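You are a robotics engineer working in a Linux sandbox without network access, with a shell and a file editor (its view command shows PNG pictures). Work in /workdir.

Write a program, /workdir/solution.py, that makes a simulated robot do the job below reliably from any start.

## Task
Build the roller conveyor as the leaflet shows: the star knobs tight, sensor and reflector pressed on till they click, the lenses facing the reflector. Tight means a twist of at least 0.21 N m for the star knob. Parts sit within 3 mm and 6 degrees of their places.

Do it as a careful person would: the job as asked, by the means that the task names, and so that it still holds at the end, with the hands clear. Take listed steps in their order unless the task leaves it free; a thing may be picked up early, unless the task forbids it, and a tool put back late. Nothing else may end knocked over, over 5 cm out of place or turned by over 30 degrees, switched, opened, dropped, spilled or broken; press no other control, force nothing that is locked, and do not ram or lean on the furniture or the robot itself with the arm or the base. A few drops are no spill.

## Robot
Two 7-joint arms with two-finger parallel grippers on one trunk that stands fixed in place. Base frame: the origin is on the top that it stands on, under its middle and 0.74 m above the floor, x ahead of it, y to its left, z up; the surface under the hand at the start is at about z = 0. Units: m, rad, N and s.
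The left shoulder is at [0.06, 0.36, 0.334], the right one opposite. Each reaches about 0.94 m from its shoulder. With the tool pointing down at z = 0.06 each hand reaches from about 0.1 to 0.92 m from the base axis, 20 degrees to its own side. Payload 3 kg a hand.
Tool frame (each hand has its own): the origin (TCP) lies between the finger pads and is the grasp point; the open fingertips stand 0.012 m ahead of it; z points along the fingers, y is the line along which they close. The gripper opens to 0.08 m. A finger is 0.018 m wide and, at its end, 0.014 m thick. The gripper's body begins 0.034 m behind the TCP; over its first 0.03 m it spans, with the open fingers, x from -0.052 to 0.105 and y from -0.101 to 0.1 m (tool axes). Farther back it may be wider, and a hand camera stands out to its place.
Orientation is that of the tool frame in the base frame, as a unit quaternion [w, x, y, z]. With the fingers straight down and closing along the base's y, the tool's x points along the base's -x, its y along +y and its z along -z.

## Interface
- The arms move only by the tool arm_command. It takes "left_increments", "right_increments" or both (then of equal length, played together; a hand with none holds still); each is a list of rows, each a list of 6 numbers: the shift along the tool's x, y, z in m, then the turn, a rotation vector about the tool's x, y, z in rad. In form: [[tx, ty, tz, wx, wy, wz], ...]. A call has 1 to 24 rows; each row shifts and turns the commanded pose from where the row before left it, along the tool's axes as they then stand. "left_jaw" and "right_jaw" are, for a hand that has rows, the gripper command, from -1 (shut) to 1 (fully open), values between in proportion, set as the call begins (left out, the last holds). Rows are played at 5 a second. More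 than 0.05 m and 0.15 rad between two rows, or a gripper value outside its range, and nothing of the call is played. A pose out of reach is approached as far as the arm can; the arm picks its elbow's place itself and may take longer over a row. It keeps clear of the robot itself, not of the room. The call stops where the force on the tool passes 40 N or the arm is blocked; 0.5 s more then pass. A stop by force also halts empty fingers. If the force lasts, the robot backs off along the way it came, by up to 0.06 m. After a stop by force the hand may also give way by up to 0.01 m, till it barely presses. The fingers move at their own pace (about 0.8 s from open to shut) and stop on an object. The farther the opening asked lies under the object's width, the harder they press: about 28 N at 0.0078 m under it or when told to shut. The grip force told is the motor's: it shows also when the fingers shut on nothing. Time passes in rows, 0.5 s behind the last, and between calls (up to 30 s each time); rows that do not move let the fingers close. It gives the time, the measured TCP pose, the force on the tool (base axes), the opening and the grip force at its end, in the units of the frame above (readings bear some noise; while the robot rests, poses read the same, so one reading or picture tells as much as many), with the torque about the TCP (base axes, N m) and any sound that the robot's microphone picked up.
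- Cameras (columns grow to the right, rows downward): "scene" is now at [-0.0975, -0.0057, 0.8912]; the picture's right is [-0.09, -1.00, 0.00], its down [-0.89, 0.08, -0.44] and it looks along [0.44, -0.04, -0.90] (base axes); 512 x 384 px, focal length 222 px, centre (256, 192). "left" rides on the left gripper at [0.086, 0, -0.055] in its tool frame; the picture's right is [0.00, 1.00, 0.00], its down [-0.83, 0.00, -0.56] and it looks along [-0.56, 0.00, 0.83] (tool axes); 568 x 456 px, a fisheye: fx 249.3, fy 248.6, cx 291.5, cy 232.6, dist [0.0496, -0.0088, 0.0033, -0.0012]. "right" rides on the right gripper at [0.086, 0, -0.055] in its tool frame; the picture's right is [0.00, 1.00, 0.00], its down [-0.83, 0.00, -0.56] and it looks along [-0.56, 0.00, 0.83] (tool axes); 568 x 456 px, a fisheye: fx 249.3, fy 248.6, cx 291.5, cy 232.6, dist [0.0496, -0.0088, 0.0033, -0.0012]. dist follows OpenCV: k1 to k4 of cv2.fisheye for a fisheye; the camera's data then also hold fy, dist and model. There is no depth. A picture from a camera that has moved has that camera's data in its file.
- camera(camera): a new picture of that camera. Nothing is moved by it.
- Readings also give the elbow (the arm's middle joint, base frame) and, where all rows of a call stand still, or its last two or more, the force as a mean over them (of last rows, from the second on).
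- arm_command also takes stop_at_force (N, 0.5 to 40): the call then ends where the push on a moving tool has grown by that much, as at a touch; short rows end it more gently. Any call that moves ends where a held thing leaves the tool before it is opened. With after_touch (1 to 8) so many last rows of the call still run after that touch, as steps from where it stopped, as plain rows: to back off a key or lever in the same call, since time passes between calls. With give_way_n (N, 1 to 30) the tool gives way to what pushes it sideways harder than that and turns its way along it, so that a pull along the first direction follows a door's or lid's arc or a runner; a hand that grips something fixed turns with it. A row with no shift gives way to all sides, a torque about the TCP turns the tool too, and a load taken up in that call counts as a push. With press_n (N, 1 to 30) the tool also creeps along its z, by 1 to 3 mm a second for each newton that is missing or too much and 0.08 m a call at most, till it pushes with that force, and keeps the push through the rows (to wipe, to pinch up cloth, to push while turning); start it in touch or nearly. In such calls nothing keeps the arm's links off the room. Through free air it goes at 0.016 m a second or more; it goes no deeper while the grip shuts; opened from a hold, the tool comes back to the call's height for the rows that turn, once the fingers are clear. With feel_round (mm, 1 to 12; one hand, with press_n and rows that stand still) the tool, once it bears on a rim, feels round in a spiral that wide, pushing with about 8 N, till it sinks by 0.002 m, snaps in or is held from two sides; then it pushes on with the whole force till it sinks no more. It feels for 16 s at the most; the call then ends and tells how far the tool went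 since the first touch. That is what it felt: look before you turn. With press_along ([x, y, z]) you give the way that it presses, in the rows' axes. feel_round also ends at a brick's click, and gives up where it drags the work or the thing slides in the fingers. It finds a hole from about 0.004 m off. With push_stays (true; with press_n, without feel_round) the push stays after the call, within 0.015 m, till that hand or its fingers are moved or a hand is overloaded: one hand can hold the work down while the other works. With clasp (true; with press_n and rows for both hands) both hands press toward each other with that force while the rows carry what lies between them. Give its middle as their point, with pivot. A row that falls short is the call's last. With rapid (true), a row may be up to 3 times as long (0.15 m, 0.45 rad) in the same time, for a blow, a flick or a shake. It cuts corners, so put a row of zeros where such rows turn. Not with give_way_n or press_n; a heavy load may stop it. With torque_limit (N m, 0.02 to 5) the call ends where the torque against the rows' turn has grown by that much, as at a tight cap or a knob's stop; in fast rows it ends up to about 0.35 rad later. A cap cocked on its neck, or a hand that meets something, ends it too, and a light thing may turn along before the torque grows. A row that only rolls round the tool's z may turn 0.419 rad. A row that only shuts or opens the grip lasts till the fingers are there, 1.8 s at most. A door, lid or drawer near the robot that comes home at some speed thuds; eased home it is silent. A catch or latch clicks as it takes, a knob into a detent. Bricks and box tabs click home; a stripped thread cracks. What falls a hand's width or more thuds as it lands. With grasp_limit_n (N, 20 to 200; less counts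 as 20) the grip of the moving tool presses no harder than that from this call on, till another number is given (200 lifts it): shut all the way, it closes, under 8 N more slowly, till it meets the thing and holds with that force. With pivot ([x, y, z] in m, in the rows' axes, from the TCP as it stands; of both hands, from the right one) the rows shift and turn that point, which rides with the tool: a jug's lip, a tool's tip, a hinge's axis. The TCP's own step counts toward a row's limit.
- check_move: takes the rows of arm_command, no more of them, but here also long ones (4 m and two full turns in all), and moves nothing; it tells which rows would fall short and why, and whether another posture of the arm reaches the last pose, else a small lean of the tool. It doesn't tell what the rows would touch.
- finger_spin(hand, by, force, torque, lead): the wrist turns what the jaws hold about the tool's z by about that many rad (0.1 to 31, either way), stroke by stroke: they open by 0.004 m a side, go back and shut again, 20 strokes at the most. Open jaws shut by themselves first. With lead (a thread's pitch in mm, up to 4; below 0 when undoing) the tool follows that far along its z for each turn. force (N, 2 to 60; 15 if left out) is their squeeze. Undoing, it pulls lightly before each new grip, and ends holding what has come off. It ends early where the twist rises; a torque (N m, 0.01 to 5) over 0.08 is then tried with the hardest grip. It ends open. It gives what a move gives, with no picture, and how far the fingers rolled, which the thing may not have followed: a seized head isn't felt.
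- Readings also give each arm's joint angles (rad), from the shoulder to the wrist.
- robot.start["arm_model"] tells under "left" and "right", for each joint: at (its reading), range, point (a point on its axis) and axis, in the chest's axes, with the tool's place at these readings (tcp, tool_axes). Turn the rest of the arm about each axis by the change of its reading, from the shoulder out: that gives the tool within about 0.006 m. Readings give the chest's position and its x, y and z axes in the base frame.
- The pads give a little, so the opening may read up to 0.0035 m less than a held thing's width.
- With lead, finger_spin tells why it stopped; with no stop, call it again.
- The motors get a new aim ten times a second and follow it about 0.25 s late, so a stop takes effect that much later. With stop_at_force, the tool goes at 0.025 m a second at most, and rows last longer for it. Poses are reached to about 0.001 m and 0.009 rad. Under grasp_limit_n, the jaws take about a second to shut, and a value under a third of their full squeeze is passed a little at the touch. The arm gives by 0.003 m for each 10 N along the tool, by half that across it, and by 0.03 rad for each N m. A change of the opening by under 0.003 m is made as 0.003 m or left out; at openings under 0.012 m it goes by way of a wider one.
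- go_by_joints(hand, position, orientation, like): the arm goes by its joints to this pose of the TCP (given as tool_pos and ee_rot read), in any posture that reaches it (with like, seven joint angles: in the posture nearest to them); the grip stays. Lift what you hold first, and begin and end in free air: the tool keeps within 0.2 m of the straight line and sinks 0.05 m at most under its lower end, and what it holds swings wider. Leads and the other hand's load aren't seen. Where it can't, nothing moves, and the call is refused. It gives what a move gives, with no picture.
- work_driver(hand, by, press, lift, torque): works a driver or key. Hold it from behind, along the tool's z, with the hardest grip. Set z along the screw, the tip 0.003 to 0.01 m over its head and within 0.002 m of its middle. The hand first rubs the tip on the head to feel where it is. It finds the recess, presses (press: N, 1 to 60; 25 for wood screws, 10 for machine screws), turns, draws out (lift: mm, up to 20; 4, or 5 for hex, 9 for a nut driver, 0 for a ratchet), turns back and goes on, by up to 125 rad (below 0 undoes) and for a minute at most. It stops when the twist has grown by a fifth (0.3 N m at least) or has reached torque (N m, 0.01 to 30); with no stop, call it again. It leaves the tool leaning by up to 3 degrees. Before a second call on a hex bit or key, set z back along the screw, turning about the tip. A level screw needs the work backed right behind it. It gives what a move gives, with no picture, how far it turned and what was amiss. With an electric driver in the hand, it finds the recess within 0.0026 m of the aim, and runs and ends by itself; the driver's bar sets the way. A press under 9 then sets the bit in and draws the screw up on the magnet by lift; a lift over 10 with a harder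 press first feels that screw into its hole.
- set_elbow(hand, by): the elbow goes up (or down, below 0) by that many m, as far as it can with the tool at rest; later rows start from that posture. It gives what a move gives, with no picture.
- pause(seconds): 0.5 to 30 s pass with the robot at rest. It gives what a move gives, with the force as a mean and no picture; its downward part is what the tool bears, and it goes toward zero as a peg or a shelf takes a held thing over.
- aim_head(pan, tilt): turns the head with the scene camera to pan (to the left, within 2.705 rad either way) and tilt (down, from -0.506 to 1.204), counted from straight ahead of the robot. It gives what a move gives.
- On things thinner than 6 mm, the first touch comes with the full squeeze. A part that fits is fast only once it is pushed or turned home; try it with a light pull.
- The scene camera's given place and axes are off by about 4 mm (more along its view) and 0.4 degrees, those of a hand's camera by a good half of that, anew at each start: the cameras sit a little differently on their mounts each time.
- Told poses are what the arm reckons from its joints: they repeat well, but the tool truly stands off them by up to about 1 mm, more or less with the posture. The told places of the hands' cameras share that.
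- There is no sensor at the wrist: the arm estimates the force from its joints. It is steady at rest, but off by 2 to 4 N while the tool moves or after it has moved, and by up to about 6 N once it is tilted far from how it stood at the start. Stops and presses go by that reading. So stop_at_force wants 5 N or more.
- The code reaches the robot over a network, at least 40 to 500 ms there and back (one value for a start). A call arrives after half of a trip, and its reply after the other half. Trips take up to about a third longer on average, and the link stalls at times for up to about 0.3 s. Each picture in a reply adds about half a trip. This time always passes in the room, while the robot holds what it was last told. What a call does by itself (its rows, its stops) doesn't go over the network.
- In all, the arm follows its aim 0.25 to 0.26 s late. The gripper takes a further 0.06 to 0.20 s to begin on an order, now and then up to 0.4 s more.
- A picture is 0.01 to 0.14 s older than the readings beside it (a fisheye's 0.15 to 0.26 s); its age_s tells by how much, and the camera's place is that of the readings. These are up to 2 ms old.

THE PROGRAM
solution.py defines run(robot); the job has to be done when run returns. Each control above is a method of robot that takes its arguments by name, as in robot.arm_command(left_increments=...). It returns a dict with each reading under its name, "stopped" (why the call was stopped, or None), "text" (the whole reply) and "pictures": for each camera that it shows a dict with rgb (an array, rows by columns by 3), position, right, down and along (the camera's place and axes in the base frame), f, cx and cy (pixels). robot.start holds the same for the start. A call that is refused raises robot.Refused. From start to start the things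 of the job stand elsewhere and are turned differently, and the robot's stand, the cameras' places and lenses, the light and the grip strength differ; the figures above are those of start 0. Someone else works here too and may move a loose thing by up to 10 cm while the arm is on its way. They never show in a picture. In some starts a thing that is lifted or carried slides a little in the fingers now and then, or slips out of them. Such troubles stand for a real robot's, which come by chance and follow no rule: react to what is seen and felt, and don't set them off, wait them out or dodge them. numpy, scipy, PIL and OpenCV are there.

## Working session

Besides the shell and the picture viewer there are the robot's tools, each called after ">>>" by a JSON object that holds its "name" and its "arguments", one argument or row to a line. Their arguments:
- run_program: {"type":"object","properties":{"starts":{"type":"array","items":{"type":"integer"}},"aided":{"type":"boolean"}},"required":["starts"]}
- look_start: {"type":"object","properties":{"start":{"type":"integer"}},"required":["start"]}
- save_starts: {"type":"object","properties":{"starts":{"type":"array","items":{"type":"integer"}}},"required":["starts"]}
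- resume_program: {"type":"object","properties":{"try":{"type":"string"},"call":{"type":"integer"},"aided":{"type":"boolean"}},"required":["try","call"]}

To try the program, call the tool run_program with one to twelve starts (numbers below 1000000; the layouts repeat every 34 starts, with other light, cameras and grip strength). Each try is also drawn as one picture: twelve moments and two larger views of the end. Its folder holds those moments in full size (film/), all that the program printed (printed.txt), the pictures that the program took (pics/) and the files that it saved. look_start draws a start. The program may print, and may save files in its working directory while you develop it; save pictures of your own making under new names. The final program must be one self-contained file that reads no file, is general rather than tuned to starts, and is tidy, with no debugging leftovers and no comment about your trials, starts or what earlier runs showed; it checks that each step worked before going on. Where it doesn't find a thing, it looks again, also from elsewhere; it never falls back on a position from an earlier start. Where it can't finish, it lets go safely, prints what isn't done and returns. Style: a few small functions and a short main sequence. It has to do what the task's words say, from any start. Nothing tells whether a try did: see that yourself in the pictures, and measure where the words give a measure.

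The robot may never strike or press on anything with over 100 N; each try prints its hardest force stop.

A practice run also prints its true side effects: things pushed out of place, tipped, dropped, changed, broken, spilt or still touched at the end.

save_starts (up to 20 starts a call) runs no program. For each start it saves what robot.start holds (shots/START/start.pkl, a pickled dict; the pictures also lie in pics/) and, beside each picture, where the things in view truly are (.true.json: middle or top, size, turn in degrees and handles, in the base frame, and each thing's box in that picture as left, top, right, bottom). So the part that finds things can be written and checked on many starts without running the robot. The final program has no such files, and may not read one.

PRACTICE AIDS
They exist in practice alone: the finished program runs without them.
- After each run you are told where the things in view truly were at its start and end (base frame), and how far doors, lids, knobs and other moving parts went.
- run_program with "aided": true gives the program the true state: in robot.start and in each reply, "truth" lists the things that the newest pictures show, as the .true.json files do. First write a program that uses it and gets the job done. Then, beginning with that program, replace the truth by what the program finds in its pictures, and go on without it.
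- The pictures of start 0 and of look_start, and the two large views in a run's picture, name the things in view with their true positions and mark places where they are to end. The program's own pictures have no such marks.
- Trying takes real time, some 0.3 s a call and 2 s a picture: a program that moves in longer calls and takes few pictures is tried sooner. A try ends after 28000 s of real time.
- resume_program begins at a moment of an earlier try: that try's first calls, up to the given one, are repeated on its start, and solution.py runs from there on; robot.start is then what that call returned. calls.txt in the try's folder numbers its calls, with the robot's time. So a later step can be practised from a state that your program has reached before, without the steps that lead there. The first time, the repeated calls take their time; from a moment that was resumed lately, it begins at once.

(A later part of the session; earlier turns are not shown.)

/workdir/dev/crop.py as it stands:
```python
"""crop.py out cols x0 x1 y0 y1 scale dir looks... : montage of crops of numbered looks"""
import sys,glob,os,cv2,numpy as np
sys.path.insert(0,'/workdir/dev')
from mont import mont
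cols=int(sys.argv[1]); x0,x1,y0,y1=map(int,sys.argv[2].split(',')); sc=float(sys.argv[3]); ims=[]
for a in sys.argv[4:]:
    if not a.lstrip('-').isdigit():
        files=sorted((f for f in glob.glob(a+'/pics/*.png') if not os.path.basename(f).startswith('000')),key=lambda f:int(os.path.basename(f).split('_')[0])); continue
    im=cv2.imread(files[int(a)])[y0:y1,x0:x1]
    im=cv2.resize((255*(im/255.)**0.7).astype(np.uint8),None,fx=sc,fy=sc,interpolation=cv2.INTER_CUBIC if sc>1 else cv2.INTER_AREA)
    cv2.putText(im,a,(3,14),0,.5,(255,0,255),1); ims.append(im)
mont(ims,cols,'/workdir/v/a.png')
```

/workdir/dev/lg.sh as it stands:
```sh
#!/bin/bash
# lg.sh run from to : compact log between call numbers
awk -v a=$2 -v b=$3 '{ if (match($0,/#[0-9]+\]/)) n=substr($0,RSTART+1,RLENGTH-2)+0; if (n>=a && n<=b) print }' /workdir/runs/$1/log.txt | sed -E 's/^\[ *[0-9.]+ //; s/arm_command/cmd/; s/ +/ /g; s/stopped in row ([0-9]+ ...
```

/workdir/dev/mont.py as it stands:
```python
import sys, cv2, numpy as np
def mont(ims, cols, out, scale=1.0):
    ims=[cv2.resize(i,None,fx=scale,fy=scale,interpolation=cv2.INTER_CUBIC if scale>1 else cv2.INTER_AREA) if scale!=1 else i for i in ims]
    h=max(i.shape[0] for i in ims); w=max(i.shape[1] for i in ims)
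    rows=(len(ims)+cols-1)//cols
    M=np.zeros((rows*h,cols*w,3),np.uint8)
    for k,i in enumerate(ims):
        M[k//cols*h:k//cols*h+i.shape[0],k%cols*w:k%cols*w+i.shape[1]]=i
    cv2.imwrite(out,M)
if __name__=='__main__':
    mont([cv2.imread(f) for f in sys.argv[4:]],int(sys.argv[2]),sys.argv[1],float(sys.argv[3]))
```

```bash
cd /workdir; dev/lg.sh 038_start189 270 325 230; grep -n "40 N\|passes 40\|passed" runs/038_start189/log.txt runs/038_start202/log.txt | cut -c1-300 | head
```

```text
#270] cmd right 2 {saf: 12} [483.6 189.7 100.2] F [ 0.4 -2.4 1.7] T -0.36 w 0.0407 
#271] cmd right 1 {right_jaw: -1.0} [483.8 189. 100.3] F [-0.4 -2.7 1.9] T -0.26 w 0.0311 
#272] cmd right 12 {torque_limit: 0.38} [482.8 189.5 99.8] F [-4. -3.9 1.6] T -0.23 w 0.0311 
#273] cmd right 1 {right_jaw: 0.0} [482.8 189.5 99.7] F [-0.2 -0.8 0.1] T -0.24 w 0.04 
#274] cmd right 13  [483.7 189.4 99.7] F [0.5 0.1 0.1] T -0.04 w 0.04 
#275] cmd right 1 {right_jaw: -1.0} [483.8 188.9 99.5] F [ 0.1 -3.1 1. ] T 0.09 w 0.0311 
#276] cmd right 22 {torque_limit: 0.38} [482.6 189.5 98.7] F [-2.6 -2.5 0.1] T -0.11 w 0.0311 
#277] cmd right 1 {right_jaw: 0.0} [482.6 189.5 98.7] F [ 0.3 -1.2 0. ] T 0.02 w 0.04 
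#278] cmd right 13  [484.2 188.6 99.5] F [ 0.5 -1.3 0.4] T -0.16 w 0.04 
#279] cmd right 1 {right_jaw: -1.0} [483.9 188.9 98.9] F [1.5 1.2 1.2] T -0.26 w 0.0311 
#280] cmd right 22 {torque_limit: 0.38} [482.8 189.7 98. ] F [-4.9 -0.6 0.8] T -0.12 w 0.0311 
#281] cmd right 1 {right_jaw: 0.0} [482.8 189.6 97.9] F [-0.9 0. 1.6] T -0.08 w 0.04 
#282] cmd right 13  [483.9 188.6 98.6] F [-0.1 -0.1 0.4] T -0.08 w 0.04 
#283] cmd right 1 {right_jaw: -1.0} [483.6 189. 98.6] F [-0.1 -1.9 0.4] T -0.14 w 0.0311 
#284] cmd right 22 {torque_limit: 0.38} [482.4 189. 98.1] F [ 1.6 -0.4 1.6] T -0.09 w 0.0311 STOP17 the torque grew by the amount asked 
#285] cmd right 1 {right_jaw: 0.0} [482.6 189. 98.1] F [ 1.6 -1.5 1.4] T -0.22 w 0.04 
#286] cmd right 7  [482.8 189. 98.5] F [0.2 0. 1.8] T -0.07 w 0.04 
#287] cmd right 1 {right_jaw: -1.0} [483. 189. 98.4] F [2.6 4.5 1.5] T -0.05 w 0.0311 
#288] cmd right 24 {torque_limit: 0.38} [483. 189. 98.3] F [-1.1 -0.5 0.8] T -0.15 w 0.0311 STOP3 the torque grew by the amount asked 
#289] cmd right 1 {right_jaw: 0.0} [483. 188.9 98.2] F [-0.9 1.2 0.8] T -0.19 w 0.04 
#290] cmd right 5  [483.4 189.3 98.6] F [1.9 0.8 0.5] T -0.14 w 0.04 
#291] cmd right 1 {right_jaw: -1.0} [482.7 189.1 98.2] F [1.5 6.7 1.4] T -0.04 w 0.0311 
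#292] cmd right 24 {torque_limit: 0.38} [482.7 189.1 98.1] F [3. 3.3 0.5] T -0.05 w 0.0311 STOP3 the torque grew by the amount asked 
#293] cmd right 1 {right_jaw: 0.0} [482.7 189.1 98.1] F [ 1.3 -1.2 1.2] T -0.09 w 0.04 
#294] cmd right 9  [483.4 188.9 98.4] F [ 0.4 -1.3 1.8] T -0.05 w 0.04 
#295] cmd right 1 {right_jaw: -0.09999999999999987} [483.1 188.9 98.3] F [0.6 0.4 1.7] T 0.06 w 0.0359 
#296] cmd right 3  [483. 189.1 148.6] F [ 0.2 -0.2 -2. ] T -0.15 w 0.0359 
#297] look right 71
#297] fit star knob [71] [0.03 0.39 0.06][-0.01 0.01 -0.08] 0.25 ERR [0.9 0.3 0.1] yaw -1.2 tilt 0.0/0
#297] fit star knob [71] [-4.8 0.92 10.05][ 5.1 19.14 -6.68] 0.39 ERR [-7.7 0.9 8.3] yaw -7.2 tilt 19.9/0
#299] cmd right 12  [475.2 166.7 141.7] F [0.1 0.2 1.8] T -0.08 w 0.0359 
#300] look right 72
#300] fit star knob [71, 72] [-0.53 0.43 0.3 ][-0.03 -0.01 0.36] 0.26 ERR [0.4 0.4 0.4] yaw -6.9 tilt 0.0/0
#300] fit star knob [71, 72] [ 4.16 -2.23 -2.93][-8.57 1.86 -2.59] 0.29 ERR [-3.6 -2.2 5. ] yaw -10.0 tilt 22.0/0
#300] PRINT star knob 1: the star knob does not sit in its place
#301] cmd right 1 {right_jaw: 0.09749999999999992} [475.1 166.7 141.7] F [0.1 0.3 1.9] T -0.07 w 0.044 
#302] cmd right 1  [475. 166.5 149.5] F [-0.8 -1.8 0.2] T -0.28 w 0.044 
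#304] cmd right 3  [474.7 166.4 200. ] F [0.7 0.1 0.4] T 0.02 w 0.044 
#305] go_by_joints right 0  [ 439.8 -350.5 279.9] F [ 0.6 -0.2 2.1] T -0.03 w 0.044 {like: array([ 0.16, -0.2 , -0.14, 2.39, -0.01, 1.35, 0.04]), off: 0.04}
#307] cmd right 2  [ 440.1 -350.3 280. ] F [0.2 1.1 2.2] T 0.1 w 0.044 
#308] look right 73
#310] cmd right 13  [479.5 -29.3 239.8] F [-1.1 0.3 4.4] T -0.03 w 0.044 
#311] look right 74
#313] cmd right 24  [ 358.9 -719.4 379.3] F [-0.9 1.3 1.2] T -0.18 w 0.044 
#315] cmd left 16  [441.2 290.1 280.3] F [1.9 1. 1.4] T 0.22 w 0.0314 
#316] look left 75
#318] cmd left 13  [481.7 -30.1 239.4] F [2.3 1. 0.6] T -0.09 w 0.0314 
#319] look left 76
#321] cmd left 12  [498.4 43.4 369.8] F [0.2 0.1 0.4] T -0.01 w 0.0314 
#322] look left 77
#322] find leaflet [77] [[582.43 46.93 5.09][ 0.03 0.07 -0.16]]
#322] find rack [73, 74, 75, 76] [[517.46 383.73 8.11][ 0.01 -0.05 73.97]]
#322] find rack [73, 74, 75, 76] [[ 453.5 -271.54 9.77][ -0.48 -0.21 125.52]]
#322] find star knob [73, 74, 75, 76] [[304.91 317.87 9.49][ 0.02 -0.01 10.91], [ 307.54 -183.83 10.96][-0.02 -0.01 12.78], [ 282.91 -241.03 10.84][-0.09 -0.01 32.41]]
#322] find light sensor [73, 74, 75, 76] [[ 324.53 -298.3 17.43][ 0.21 0.2 152.18]]
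#322] find reflector [73, 74, 75, 76] [[376.26 334.75 16.44][-0.02 -0.41 19.25]]
#322] find end stop [73, 74, 75, 76] [[ 206.02 -196.37 21.44][ -0.33 0.67 106.33]]
#322] STEP star knob 1
#324] cmd left 14  [465.4 203.6 141.3] F [1.6 0.1 1. ] T 0.13 w 0.0314 
#325] look left 78
runs/038_start189/log.txt:65:[  95.1 #59] arm_command left 9 {'stop_at_force': 8} [390.7 212.4  54.6] F [0.5 0.9 2.8] T 0.18 w 0.0241 stopped in row 9 (left hand): the force on the tool passed its limit at 40 N (the readings are from after the stop); the commanded pose is now the measured one {'q': 
runs/038_start202/log.txt:67:[  96.6 #62] arm_command left 9 {'stop_at_force': 8} [407.8 112.8  55. ] F [-0.4  1.3 -3. ] T -0.13 w 0.0244 stopped in row 9 (left hand): the force on the tool passed its limit at 40 N (the readings are from after the stop); the commanded pose is now the measured one {'
```

```bash
cd /workdir; cat dev/src/7_fit.py dev/src/8_main.py
```

```text
# ---------------------------------------------------------------- fitting the parts

TIGHT = 0.38  # N m: the twist that a star knob is given, with a margin for the reading's error
PITCH = 0.001
THREAD_TURNS = 6
LOBE = np.pi / 3
ROUND_KNOB = 0.04  # the opening at which the fingers pass round a knob
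MOST_PUSH = 0.04  # by which the leaflet may be moved


def aligned(cell, arm, target):
    """Where the held thing's target lies for this arm, from one picture of both the thing and the frame."""
    view = arm.look()
    inspect(arm, view)
    frame, share = fit([view], FRAME, [cell.frame.pose], (1.5, 1.5, 0.7, 0.15, 0.15, 0.25), cell.solids(cell.frame))
    return frame @ inv(cell.frame.pose) @ target if share > 0.4 else target


def feel_in(arm):
    """Feels round for the seat; tells whether the held thing sank into it or is caught in it."""
    before = arm.pose
    reply = arm.press(8, rest=2, feel_round=2.5)
    return 'sank' in (reply['stopped'] or '') or norm((arm.pose - before)[:2, 3]) < MM


def lower(cell, arm, target, depth, left):
    """Lowers the held thing into its seat of some depth till no more than `left` remains; returns the seat.

    A knob's thread takes so little of its stud that the feel counts for more than the height.
    """
    kind = arm.held.kind
    for _ in range(3):
        arm.move(raised(aligned(cell, arm, target) @ inv(arm.grip), depth + 0.003), rest=1, stop_at_force=10)
        seat = aligned(cell, arm, target)
        tool = seat @ inv(arm.grip)
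        arm.command([raised(tool, depth + 0.001), raised(tool, -0.002)], step=0.002, stop_at_force=8)
        felt = arm.holds() and arm.pose[2, 3] - tool[2, 3] > left and feel_in(arm)
        if not arm.holds():
            raise Trouble(f'the {kind.name} has left the fingers')
        if arm.pose[2, 3] - tool[2, 3] < left + 0.003 * (felt and kind is KNOB):
            return seat
        arm.move(at_height(arm.aim, tool[2, 3] + depth + 0.012), rest=1)
    raise Trouble(f'the {kind.name} does not go in')


def press_on(cell, arm, seat):
    """Pushes the sensor or reflector down on its peg till it clicks, if it faces the right way."""
    arm.held.pose = seat
    if 0 not in possible_fronts(cell, arm.held, arm.look()):
        raise Trouble(f'the {arm.held.kind.name} faces the wrong way')
    for push in (15, 24, 30):
        arm.press(push, rest=10)
        if 'snap' in cell.heard or 'click' in cell.heard:
            return
    raise Trouble(f'the {arm.held.kind.name} does not click')


def roll_range(arm, tool):
    """How far back and on the hand is free to roll from a pose, in whole lobes of a knob."""
    def free(angle):
        poses = line([tool, tool @ turn(z=angle / 2), tool @ turn(z=angle)], 1, 0.15)
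        room = gap(poses[:, None] @ hand_boxes(ROUND_KNOB), arm.cell.obstacles(arm.held))
        joints = arm.track(arm.joints[None], poses)
        return room > 3 * MM and arm.strain(joints)[0] < np.inf and np.minimum(joints - arm.low, arm.high - joints)[0, -1, 6] > 0.1

    back, on = (next(k for k in (3, 2, 1, 0) if k == 0 or free(sign * k * LOBE)) for sign in (-1, 1))
    if back + on == 0:
        raise Trouble('the hand has no room to turn the star knob')
    while back + on > 4:
        back, on = (back - 1, on) if back > on else (back, on - 1)
    return -back * LOBE, on * LOBE


def roll_open(arm, centre, start, end):
    """Lets a knob go and rolls the hand round it."""
    arm.set_fingers(ROUND_KNOB)
    arm.reckon()
    first, *rest = (centre @ turn(z=angle) for angle in np.linspace(start, end, 3))
    arm.move(*line([arm.aim, first], 1, 0.13)[1:], *rest, angle=0.4)


def screw_on(cell, arm, seat):
    """Turns a knob that is started on its stud, stroke by stroke, till three strokes in a row find it tight."""
    centre = pointing_down(*seat[:2, 3], seat[2, 3] + 0.011, heading(seat @ inv(arm.grip) @ turn(y=np.pi)))
    back, on = roll_range(arm, centre)
    turned, stops, end = 0.0, 0, 0.0
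    while stops < 3:
        if turned > THREAD_TURNS + 4:
            raise Trouble('the star knob does not get tight')
        start = end - LOBE * np.floor((end - back + 0.1) / LOBE)
        roll_open(arm, raised(centre, PITCH * max(THREAD_TURNS - turned, 0)), end, start)
        arm.set_fingers(0)
        if not arm.holds():
            raise Trouble('the star knob has left its stud')
        before, goals = arm.pose, [arm.aim @ turn(z=share * (on - start)) for share in (0.5, 1)]
        stroke = partial(arm.press, 6) if turned < 1 else arm.command
        pace = 0.08 if stops else 0.2 if turned > THREAD_TURNS - 1.5 else 0.4
        stopped = stroke(goals, angle=pace, torque_limit=TIGHT)['stopped']
        angle = (difference(before, arm.pose)[5] + 0.5) % (2 * np.pi) - 0.5
        if angle > 2:
            centre[:2, 3] = (before + arm.pose)[:2, 3] / 2
        stops = 1 + stops * (angle < 0.4) if stopped else 0
        end, turned = start + angle, turned + max(angle, 0.1) / (2 * np.pi)
    roll_open(arm, centre, end, end - LOBE * round(end / LOBE))
    arm.grip = inv(centre) @ raised(centre, -0.011) @ turn(y=np.pi)


def in_place(thing, target):
    return apart(thing.pose, target) < 2.8 * MM and thing.pose[2, 2] > np.cos(4 * DEG)


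def sits(cell, thing, target, views):
    """Tells whether a thing that was let go shows in its place, and notes where it is."""
    kind, blockers = thing.kind, cell.solids(thing)
    expected = shift(*target[:3, 3]) @ turn(z=heading(thing.pose))
    place, share = fit(views, kind, beside(expected), (1, 1, 0.3, 0.2, 0.2, 1), blockers)
    astray, astray_share = fit(views, kind, [thing.pose, raised(thing.pose, 0.006)], (3, 3, 4, 4, 4, 4), blockers,
                               (12, 8, 6, 4, 3, 2, 1.5))
    thing.pose = astray if astray_share > share + 0.12 else place
    return max(share, astray_share) > 0.35 and in_place(thing, target)


def check_seat(cell, arm, thing, target):
    """Looks whether a thing sits in its place, in doubt also from another side."""
    views = [arm.look()]
    if not sits(cell, thing, target, views):
        bearing = np.arctan2(*(views[0].camera - target)[1::-1, 3]) + 1.2
        views += filter(None, [look_at(cell, target[:3, 3], bearing)])
        if not sits(cell, thing, target, views):
            raise Trouble(f'the {thing.kind.name} does not sit in its place')
    thing.fitted = True


def left_behind(cell, kind, target, depth):
    """Notes the part that an earlier attempt has left in or on its seat, if there is one."""
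    views = [*filter(None, (look_at(cell, target[:3, 3], bearing) for bearing in (2.5, -2.5)))]
    starts = [raised(target, height) @ turn(z=guess * DEG)
              for height in np.linspace(0, depth, 4) for guess in (kind.guesses if kind is KNOB else [0])]
    place, share = fit(views, kind, starts, (2, 2, 2, 2, 2, 5), cell.solids(), (8, 6, 4, 3, 2, 1.5))
    colour, _, top = kind.looks[0]
    if share > 0.42 and max(view.colour(colour, apply(place, top)[None]).mean() for view in views) > 0.5:
        cell.things.append(Thing(kind, place, perched=True))


def track_down(cell, step, views):
    """Looks closely at parts that have turned up at new places, and for a missing one on its seat and on other things."""
    kind = step.kind
    for thing in cell.loose(kind) + cell.fallen(kind):
        with suppress(Trouble):
            if thing.unsure:
                examine(cell, thing)
    if views and cell.lacking(kind):
        left_behind(cell, kind, step.targets(cell.frame.pose)[0], step.depth)
        for _, hint in cell.hints(kind, views, 4, TABLE_MIDDLE, floors=PERCHES[1::2]) if cell.lacking(kind) else []:
            cell.things.append(hint)
            with suppress(Trouble):
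                return examine(cell, hint)


def clear_frame(cell):
    """Takes parts that lie inside the frame out of it before the rollers shut them in."""
    inside = cell.frame.pose @ boxes((-50, 50, -185, 185, -60, -30))
    for thing in list(cell.things):
        if thing.kind in STOCK and not thing.fitted and not thing.perched and gap(thing.solids, inside) < 0:
            set_down(cell, take(cell, [thing], []))


def work_loose(cell, knob):
    """Walks a pinched knob out from under the rail by twisting it to and fro."""
    arm = grasp_one(cell, [knob], [])[0]
    start, way = arm.aim, 1.2 * way_out(cell, knob)[:3, 3]

    def twisted(angle, share):
        return shift(*share * way) @ knob.pose @ turn(z=angle) @ inv(knob.pose) @ start

    angle = max((0.35, -0.35), key=lambda angle: gap(twisted(angle, 0) @ hand_boxes(KNOB.width), cell.frame.solids))
    count = round(norm(way) / (2 * MM))
    for k in range(count):
        arm.command([twisted(angle, (k + 0.5) / count), twisted(0, (k + 1) / count)], rest=2)
    release(arm)


def free_knobs(cell):
    stuck = [knob for knob in cell.loose(KNOB) if pinched(cell, knob)]
    if stuck:
        work_loose(cell, stuck[0])
        look_again(cell, 0)


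def make_room(cell):
    """Slides the leaflet back a little if it leans where the hand has to work over the far rail."""
    find_leaflet(cell)
    spots = [(26, 18, 90), *[(y, 37, yaw) for y in STUDS for yaw in (-30, 30)]]
    hands = np.array([cell.frame.pose @ pointing_down(RAIL_MIDDLE * MM, y * MM, z * MM, yaw * DEG) @ hand_boxes(0.04)
                      for y, z, yaw in spots])
    leaflet, spare = cell.leaflet, MOST_PUSH - cell.pushed
    if gap(hands, leaflet.solids) > 3 * MM or spare < 5 * MM:
        return
    way = next((way for way in np.arange(0.01, spare, 0.005)
                if gap(hands, leaflet.pose @ shift(way) @ LEAFLET.solids) > 8 * MM), spare)
    before, after = (leaflet.pose @ pointing_down(x, 0, 0.076) @ turn(y=-25 * DEG) for x in (0.017, 0.027 + way))
    arm = min(cell.arms, key=lambda arm: awkwardness(arm, [before, after]) + 0.2 * arm.parked)
    cell.use(arm)
    arm.set_fingers(OPEN)
    arm.travel([raised(before, 0.04), before, after])
    arm.command([before, after], stop_at_force=12)
    cell.pushed += way
    arm.move(before, raised(before, 0.04))
    find_leaflet(cell)


# ---------------------------------------------------------------- the job

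@dataclass
class Step:
    name: str
    kind: Kind
    place: tuple  # x, y, z in mm and the turn in degrees, in the frame's axes
    depth: float  # of its seat
    left: float = 0.003  # of that depth, at most, when the part is laid in
    fasten: callable = None
    prepare: callable = None

    def targets(self, frame):
        ways = 1 if self.fasten is press_on else self.kind.symmetry
        return [frame @ shift(*np.array(self.place[:3]) * MM) @ turn(z=(self.place[3] + 360 * k / ways) * DEG)
                for k in range(ways)]


STEPS = [
    Step('drive roller', DRIVE_ROLLER, (0, NOTCHES[0], -8.5, 0), 0.012, prepare=clear_frame),
    *[Step(f'steel roller {k}', STEEL_ROLLER, (0, NOTCHES[k], -8.5, 0), 0.012, prepare=clear_frame) for k in range(1, 7)],
    Step('far side guide', GUIDE, (RAIL_MIDDLE, 26, 8, 90), 0.028, prepare=make_room),
    Step('near side guide', GUIDE, (-RAIL_MIDDLE, 26, 8, 90), 0.028),
    *[Step(f'star knob {k + 1}', KNOB, (x, y, 27.5, 0), 0.012, 0.0069, screw_on, free_knobs)
      for k, (y, x) in enumerate(product(STUDS, (RAIL_MIDDLE, -RAIL_MIDDLE)))],
    Step('light sensor', SENSOR, (RAIL_MIDDLE, PEG, 18, 180), 0.011, 0.008, press_on),
    Step('reflector', REFLECTOR, (-RAIL_MIDDLE, PEG, 18, 0), 0.011, 0.008, press_on),
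    Step('end stop', END_STOP, (0, SLOT, -1, 0), 0.024)]


def put_in(cell, step, things):
    """Fetches one of the things and lowers it into its seat; returns the arm and the seat."""
    if not things:
        raise Trouble(f'no loose {step.kind.name} is to be seen')
    arm, target = fetch(cell, things, step.targets(cell.frame.pose), step.depth + 0.015)
    cell.heard = ''
    return arm, lower(cell, arm, target, step.depth, step.left)


def carry_out(cell, step, views):
    """Fits a part, first of all one that a mishap has left on the frame or on other things."""
    track_down(cell, step, views)
    if step.prepare:
        step.prepare(cell)
    target, parts = step.targets(cell.frame.pose)[0], cell.loose(step.kind) + cell.fallen(step.kind)
    odd = [thing for thing in parts if thing.perched or thing.unsure][:1]
    at_seat = odd and odd[0].perched and odd[0].kind is step.kind and norm((odd[0].pose - target)[:2, 3]) < 5 * MM
    if at_seat and step.kind is KNOB:
        arm, seat = grasp_one(cell, odd, [])[0], upright(odd[0].pose, target[2, 3])
    elif at_seat and in_place(odd[0], target):
        odd[0].fitted = True
        return
    else:
        arm, seat = put_in(cell, step, odd or cell.loose(step.kind) or parts[:1])
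    thing = arm.held
    if step.fasten:
        step.fasten(cell, arm, seat)
    release(arm)
    check_seat(cell, arm, thing, seat)


def install(cell, step):
    """Carries a step out; after a mishap it lets go, looks the table over and tries again."""
    for attempt in range(7):
        try:
            return carry_out(cell, step, look_again(cell, attempt) if attempt else [])
        except Trouble as trouble:
            print(f'{step.name}: {trouble}')
            let_go(cell)
    raise Trouble(f'gave up on the {step.name}')


def run(robot):
    cell, open_steps = Cell(robot), list(STEPS)
    try:
        survey(cell)
        while open_steps:
            install(cell, open_steps[0])
            open_steps.pop(0)
    except Trouble as trouble:
        print(f'Stopped: {trouble}. Not done: {", ".join(step.name for step in open_steps)}.')
    for arm in cell.arms:
        with suppress(Trouble):
            arm.move(at_height(arm.aim, max(arm.aim[2, 3], 0.25)))
            cell.make_way(cell.other(arm))
```

```bash
cd /workdir; ls runs/038_start189; dev/lg.sh 038_start189 52 64 260; dev/lg.sh 038_start202 56 66 260; grep -c "limit at 40" runs/03[348]_*/log.txt | grep -v ":0"
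```

```text
calls.txt
film
film.png
log.txt
pics
printed.txt
shots.pkl
snaps.pkl
solution.py
state.pkl
#52] cmd left 4  [490. 374.4 72.8] F [ 2. 1.2 -3.2] T -0.06 w 0.0241 
#53] look left 13
#53] fit drive roller [13] [1.18 0.08 0.02][ 0. 0.02 -0.19] 0.57 ERR [ 1. -0.1 -1.2] yaw -0.1 tilt 0.1/0
#53] fit drive roller [13] [0.71 0.05 0.42][-0.01 0.4 -0.16] 0.64 ERR [ 0.6 -0.1 -0.8] yaw -0.1 tilt 0.3/0
#55] cmd left 13  [390.7 212.5 82.2] F [ 2.1 2.1 -1.7] T -0.08 w 0.0241 
#56] look left 14
#56] fit drive roller [14] [-0.02 0. 0.02][0. 0.01 0.03] 0.63 ERR [ 0.9 0.7 -0.8] yaw 0.2 tilt 0.2/0
#56] fit drive roller [14] [-0.48 -0.03 0.29][-0.02 0.42 0.07] 0.68 ERR [ 0.4 0.6 -0.5] yaw 0.2 tilt 0.6/0
#56] fit frame [14] [-0.22 0.13 -0.62][-0.08 -0.14 -0.07] 0.71 
#57] cmd left 2 {saf: 10} [391.2 212.6 69. ] F [ 0.9 0.2 -0.6] T 0.13 w 0.0241 
#58] look left 15
#58] fit drive roller [15] [-0.06 -0.01 0.02][0. 0.02 0.02] 0.63 ERR [ 0.3 -0.4 -1. ] yaw -0.3 tilt 0.3/0
#58] fit drive roller [15] [-0.53 -0.04 0.33][-0.01 0.45 0.04] 0.69 ERR [-0.2 -0.4 -0.7] yaw -0.2 tilt 0.7/0
#58] fit frame [15] [-0.53 0.03 -0.68][-0.05 -0.14 -0.12] 0.71 
#59] cmd left 9 {saf: 8} [390.7 212.4 54.6] F [0.5 0.9 2.8] T 0.18 w 0.0241 STOP9 the force on the tool passed its limit at 40 N (the readings are from after the stop) {q: array([-0.18, 0.22, 0.46, 2.79, -0.58, 0.18, 0.84])}
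#60] cmd left 1 {left_jaw: -0.22499999999999998} [390.5 212.4 54.7] F [1.3 0.6 0.7] T 0.05 w 0.0311 
#61] cmd left 3  [391. 212.8 104.8] F [1.9 2. 0. ] T -0.14 w 0.0311 
#62] look left 16
#62] fit drive roller [16] [-0.9 -0.24 0.17][-0.01 0.04 0.09] 0.93 ERR [ 0.5 -0.3 -1.5] yaw -0.2 tilt 0.0/0
#62] fit drive roller [16] [0.59 0.28 0.17][-0.12 0.3 0.1 ] 0.89 ERR [ 1.4 -0.3 -1.1] yaw -0.1 tilt 0.2/0
#62] STEP steel roller 1
#64] cmd left 18  [448. 401.4 85.6] F [1.9 0.7 0.8] T 0.1 w 0.0311 
#56] look left 13
#56] fit drive roller [13] [-0.35 0.42 0.01][-0. 0. -0.07] 0.61 ERR [-0.3 0. -1.6] yaw 0.0 tilt 1.0/0
#56] fit drive roller [13] [-0.41 0.42 0.19][-0.01 0.02 -0.06] 0.62 ERR [-0.3 0. -1.4] yaw 0.0 tilt 1.0/0
#58] cmd left 12  [406.8 113.1 81. ] F [ 0.6 1. -3.3] T -0.24 w 0.0242 
#59] look left 14
#59] fit drive roller [14] [0.01 0.01 0. ][-0. 0. -0.01] 0.64 ERR [ 0.5 0.5 -2. ] yaw 0.0 tilt 0.1/1
#59] fit drive roller [14] [0. 0. 0.05][-0.02 0. -0.02] 0.64 ERR [ 0.4 0.5 -1.9] yaw 0.0 tilt 0.1/1
#59] fit frame [14] [0.28 0.06 0.67][-0.14 -0.11 -0.05] 0.77 
#60] cmd left 2 {saf: 10} [407.3 112.6 69.6] F [ 2. 0.4 -2.8] T 0.04 w 0.0242 
#61] look left 15
#61] fit drive roller [15] [-0. -0. 0.][-0. 0. -0.03] 0.63 ERR [-0. 0. -1.4] yaw 0.0 tilt 0.1/1
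#61] fit drive roller [15] [-0.04 0. 0.14][-0.01 0. -0.04] 0.63 ERR [-0.1 0. -1.3] yaw -0.0 tilt 0.1/1
#61] fit frame [15] [0.05 0.3 0.97][-0.13 -0.14 -0.11] 0.71 
#62] cmd left 9 {saf: 8} [407.8 112.8 55. ] F [-0.4 1.3 -3. ] T -0.13 w 0.0244 STOP9 the force on the tool passed its limit at 40 N (the readings are from after the stop) {q: array([-0.38, 0.47, 0.83, 2.54, -0.9 , 0.44, 1.26])}
#63] cmd left 1 {left_jaw: -0.22499999999999998} [407.8 112.8 54.8] F [ 0.1 1.3 -2.4] T -0.08 w 0.0312 
#64] cmd left 3  [407.5 112.6 104.4] F [-1.5 0.3 -1.5] T -0.28 w 0.0312 
#65] look left 16
#65] fit drive roller [16] [-1.99 -0.14 -0.23][-0. -0.01 -0.02] 0.82 ERR [-1.7 0. -1.7] yaw -0.1 tilt 0.0/0
#65] fit drive roller [16] [ 0.74 -0.25 -1.34][ 0.22 -0.45 0.01] 0.80 ERR [ 1.1 -0. -2.3] yaw -0.1 tilt 0.4/0
#65] STEP steel roller 1
runs/033_start109/log.txt:1
runs/034_start136/log.txt:1
runs/034_start154/log.txt:1
runs/038_start189/log.txt:1
runs/038_start202/log.txt:1
```

```bash
cd /workdir; dev/lg.sh 038_start189 324 345 200; python3 dev/crop.py 2 130,440,60,340 2 runs/038_start189 71 72 2>&1 | tail -2
```

```text
#324] cmd left 14  [465.4 203.6 141.3] F [1.6 0.1 1. ] T 0.13 w 0.0314 
#325] look left 78
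#327] cmd left 13  [465.2 174. 141.3] F [2.5 1.6 0.2] T 0.01 w 0.0314 
#328] look left 79
#328] fit star knob [78, 79] [-0.32 -0.04 -1.03][ 0.18 0.56 -26.55] 0.61 ERR [ 0.3 -0.2 -1. ] yaw 0.3 tilt 0.7/0
#329] cmd left 1 {left_jaw: -0.09999999999999987} [465.2 174. 141.3] F [2.7 1.5 0.2] T 0.01 w 0.0363 
#331] cmd left 3  [465.2 174.6 200.1] F [ 1.3 1.3 -0.1] T -0.1 w 0.0363 
#332] go_by_joints left 0  [483.7 188.6 200.1] F [1.2 0.8 0.4] T 0.21 w 0.0363 {like: array([-1.02, -0.33, 1.43, 2.49, 0.48, 0.77, 1.67]), off: 0.02}
#334] cmd left 3  [483.6 188.9 155.7] F [1.1 0.2 0. ] T 0.06 w 0.0363 
#335] look left 80
#335] fit star knob [80] [-0.39 0.66 0.11][-0.38 -0.22 0.27] 0.65 ERR [-0. 0.5 -0.9] yaw 0.6 tilt 0.6/0
#336] cmd left 2 {saf: 12} [483.5 189. 121.7] F [1.3 0.8 1. ] T 0.08 w 0.0363 
#337] look left 81
#337] fit star knob [81] [ 0.2 -0.23 -0.25][-0.5 -0.06 -0.05] 0.59 ERR [ 0.2 0.3 -1.2] yaw 0.6 tilt 0.9/0
#337] fit star knob [80, 81] [-0.13 0.13 -0.04][-0.46 -0.3 0.04] 0.63 ERR [ 0. 0.4 -1.2] yaw 0.6 tilt 1.3/0
#338] cmd left 2 {saf: 12} [482.9 189.7 95.7] F [1.5 1. 1. ] T 0.12 w 0.0363 
#339] cmd left 1 {left_jaw: -1.0} [483.1 189.6 95.7] F [0.1 1.9 2.4] T 0.27 w 0.0274 
#340] cmd left 1 {left_jaw: 0.0} [483.1 189.6 95.7] F [1.4 1.9 0.9] T 0.13 w 0.0403 
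#341] cmd left 3  [482.7 189.1 103.4] F [1.3 1.8 0.1] T -0.08 w 0.0403 
#342] cmd left 1 {left_jaw: -1.0} [482.9 189.1 103.4] F [-0.4 1.6 2.2] T -0.22 w 0.0274 
#343] cmd left 8 {press_n: 6, torque_limit: 0.38} [482.9 188.8 103.3] F [ 2.8 0.7 -0.3] T -0.18 w 0.0274 STOP2 the torque grew by the amount asked 
#344] cmd left 1 {left_jaw: 0.0} [482.8 188.8 103.3] F [2.2 1.3 0.5] T 0.0 w 0.0403 
#345] cmd left 3  [483.6 189. 104.2] F [0.7 0.7 0.2] T -0.02 w 0.0403 
```

View /workdir/v/a.png

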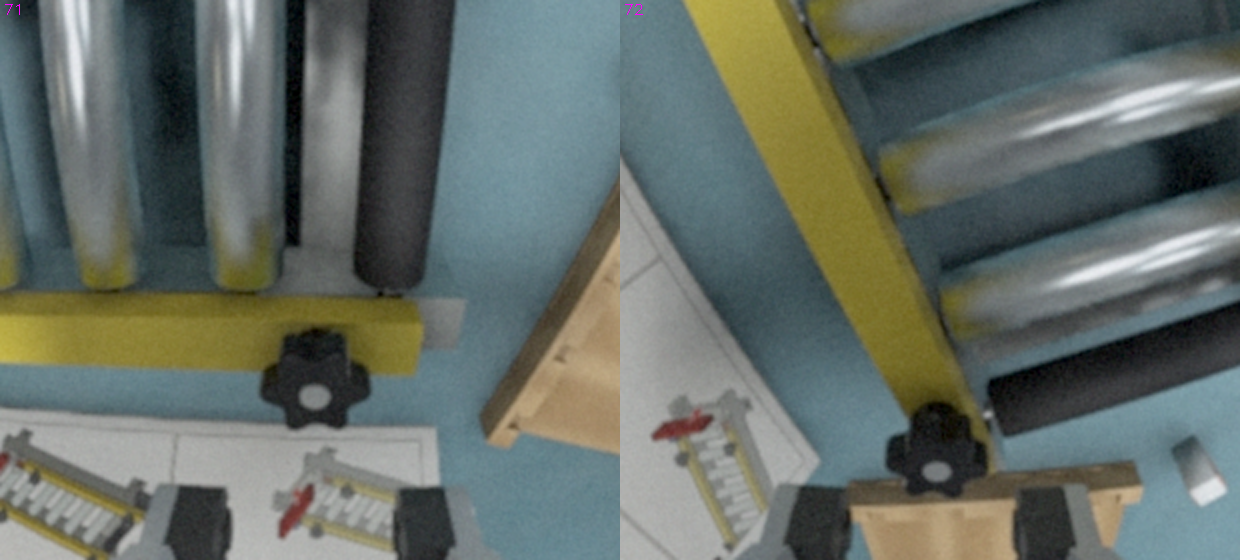

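```bash
cd /workdir; tail -5 runs/038_start189/printed.txt; tail -3 runs/038_start189/calls.txt; dev/lg.sh 038_start189 345 365 160; grep -h "limit at 40" runs/03[34]_*/log.txt | cut -c1-120
```

```text
star knob 1: the star knob does not sit in its place
703 1132.2 s check_move
704 1133.1 s arm_command
705 1133.8 s arm_command
#345] cmd left 3  [483.6 189. 104.2] F [0.7 0.7 0.2] T -0.02 w 0.0403 
#346] cmd left 1 {left_jaw: -1.0} [483.2 189.1 104.1] F [0.4 1.1 0. ] T 0.07 w 0.0274 
#347] cmd left 24 {press_n: 6, torque_limit: 0.38} [483.2 189.1 104.1] F [-0.5 0.6 2.2] T -0.26 w 0.0274 STOP2 the torque grew by the amount asked 
#348] cmd left 1 {left_jaw: 0.0} [483.2 189.1 104.1] F [1.1 0.8 0.2] T -0.02 w 0.0403 
#349] cmd left 3  [483.2 189.1 104. ] F [0.3 1.4 0.1] T -0.05 w 0.0403 
#350] cmd left 1 {left_jaw: -1.0} [483.2 189.1 104. ] F [2.5 1.4 0.1] T 0.1 w 0.0274 
#351] cmd left 24 {press_n: 6, torque_limit: 0.38} [483.2 189. 104. ] F [3.3 2. 0.1] T -0.19 w 0.0274 STOP2 the torque grew by the amount asked 
#352] cmd left 1 {left_jaw: 0.0} [483.2 189. 103.9] F [2.3 1.9 0.4] T -0.01 w 0.0403 
#353] cmd left 3  [483.1 189.8 97.7] F [2.1 2. 1.2] T 0.1 w 0.0403 
#354] cmd left 1 {left_jaw: -0.09999999999999987} [483.1 189.8 97.7] F [2.2 2. 1.2] T 0.1 w 0.0363 
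#355] cmd left 3  [482.9 189.4 147.7] F [ 1.9 1.6 -0.5] T -0.06 w 0.0363 
#356] look left 82
#356] fit star knob [82] [-0.56 0.36 -0.1 ][ 0.02 0.05 -0.19] 0.64 ERR [-0.2 0.2 -0.1] yaw -0.1 tilt 0.1/0
#356] fit star knob [82] [-0.74 0.29 -0.5 ][ 0.45 1.68 -0.27] 0.70 ERR [ 0.1 0.3 -0.8] yaw -0.2 tilt 1.8/0
#356] STEP star knob 2
#358] cmd left 4  [451.9 132.2 200.6] F [0.9 1.3 0. ] T -0.09 w 0.0363 
#359] go_by_joints left 0  [359.7 720.5 380.4] F [ 1.5 1.5 -0.3] T -0.02 w 0.0363 {like: array([-1.26, -0.29, 0.35, 2.24, 0.11, 1.18, -0.26]), off: 0.07}
#361] cmd left 2  [360.1 720.2 380.3] F [ 1.4 1.6 -0.4] T -0.02 w 0.0363 
#362] cmd right 1 {right_jaw: -0.09999999999999987} [ 359.1 -719.1 379.3] F [-1.2 -0.6 0.1] T -0.15 w 0.0359 
#364] cmd right 24  [311.1 199.5 377.5] F [ 1.2 -2.9 1.5] T -0.2 w 0.0359 
#365] cmd right 12  [305.9 318.7 77.1] F [-0.1 -0.4 0.5] T 0.03 w 0.0359 
[ 774.1 #437] arm_command left 12 {'torque_limit': 0.38} [330.9 188.7  97.7] F [ 1.8 -2.1  2.6] T 0.04 w 0.0301 stopped 
[ 407.9 #270] arm_command right 1 {'right_jaw': -1.0} [ 332.1 -262.7   24.9] F [1.2 1.1 2.2] T -0.33 w 0.0299 stopped in
[ 980.9 #547] arm_command right 16 {'torque_limit': 0.38} [331.1 -50.6  97.8] F [ 2.8  1.5 -0.1] T -0.12 w 0.0285 stoppe
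```

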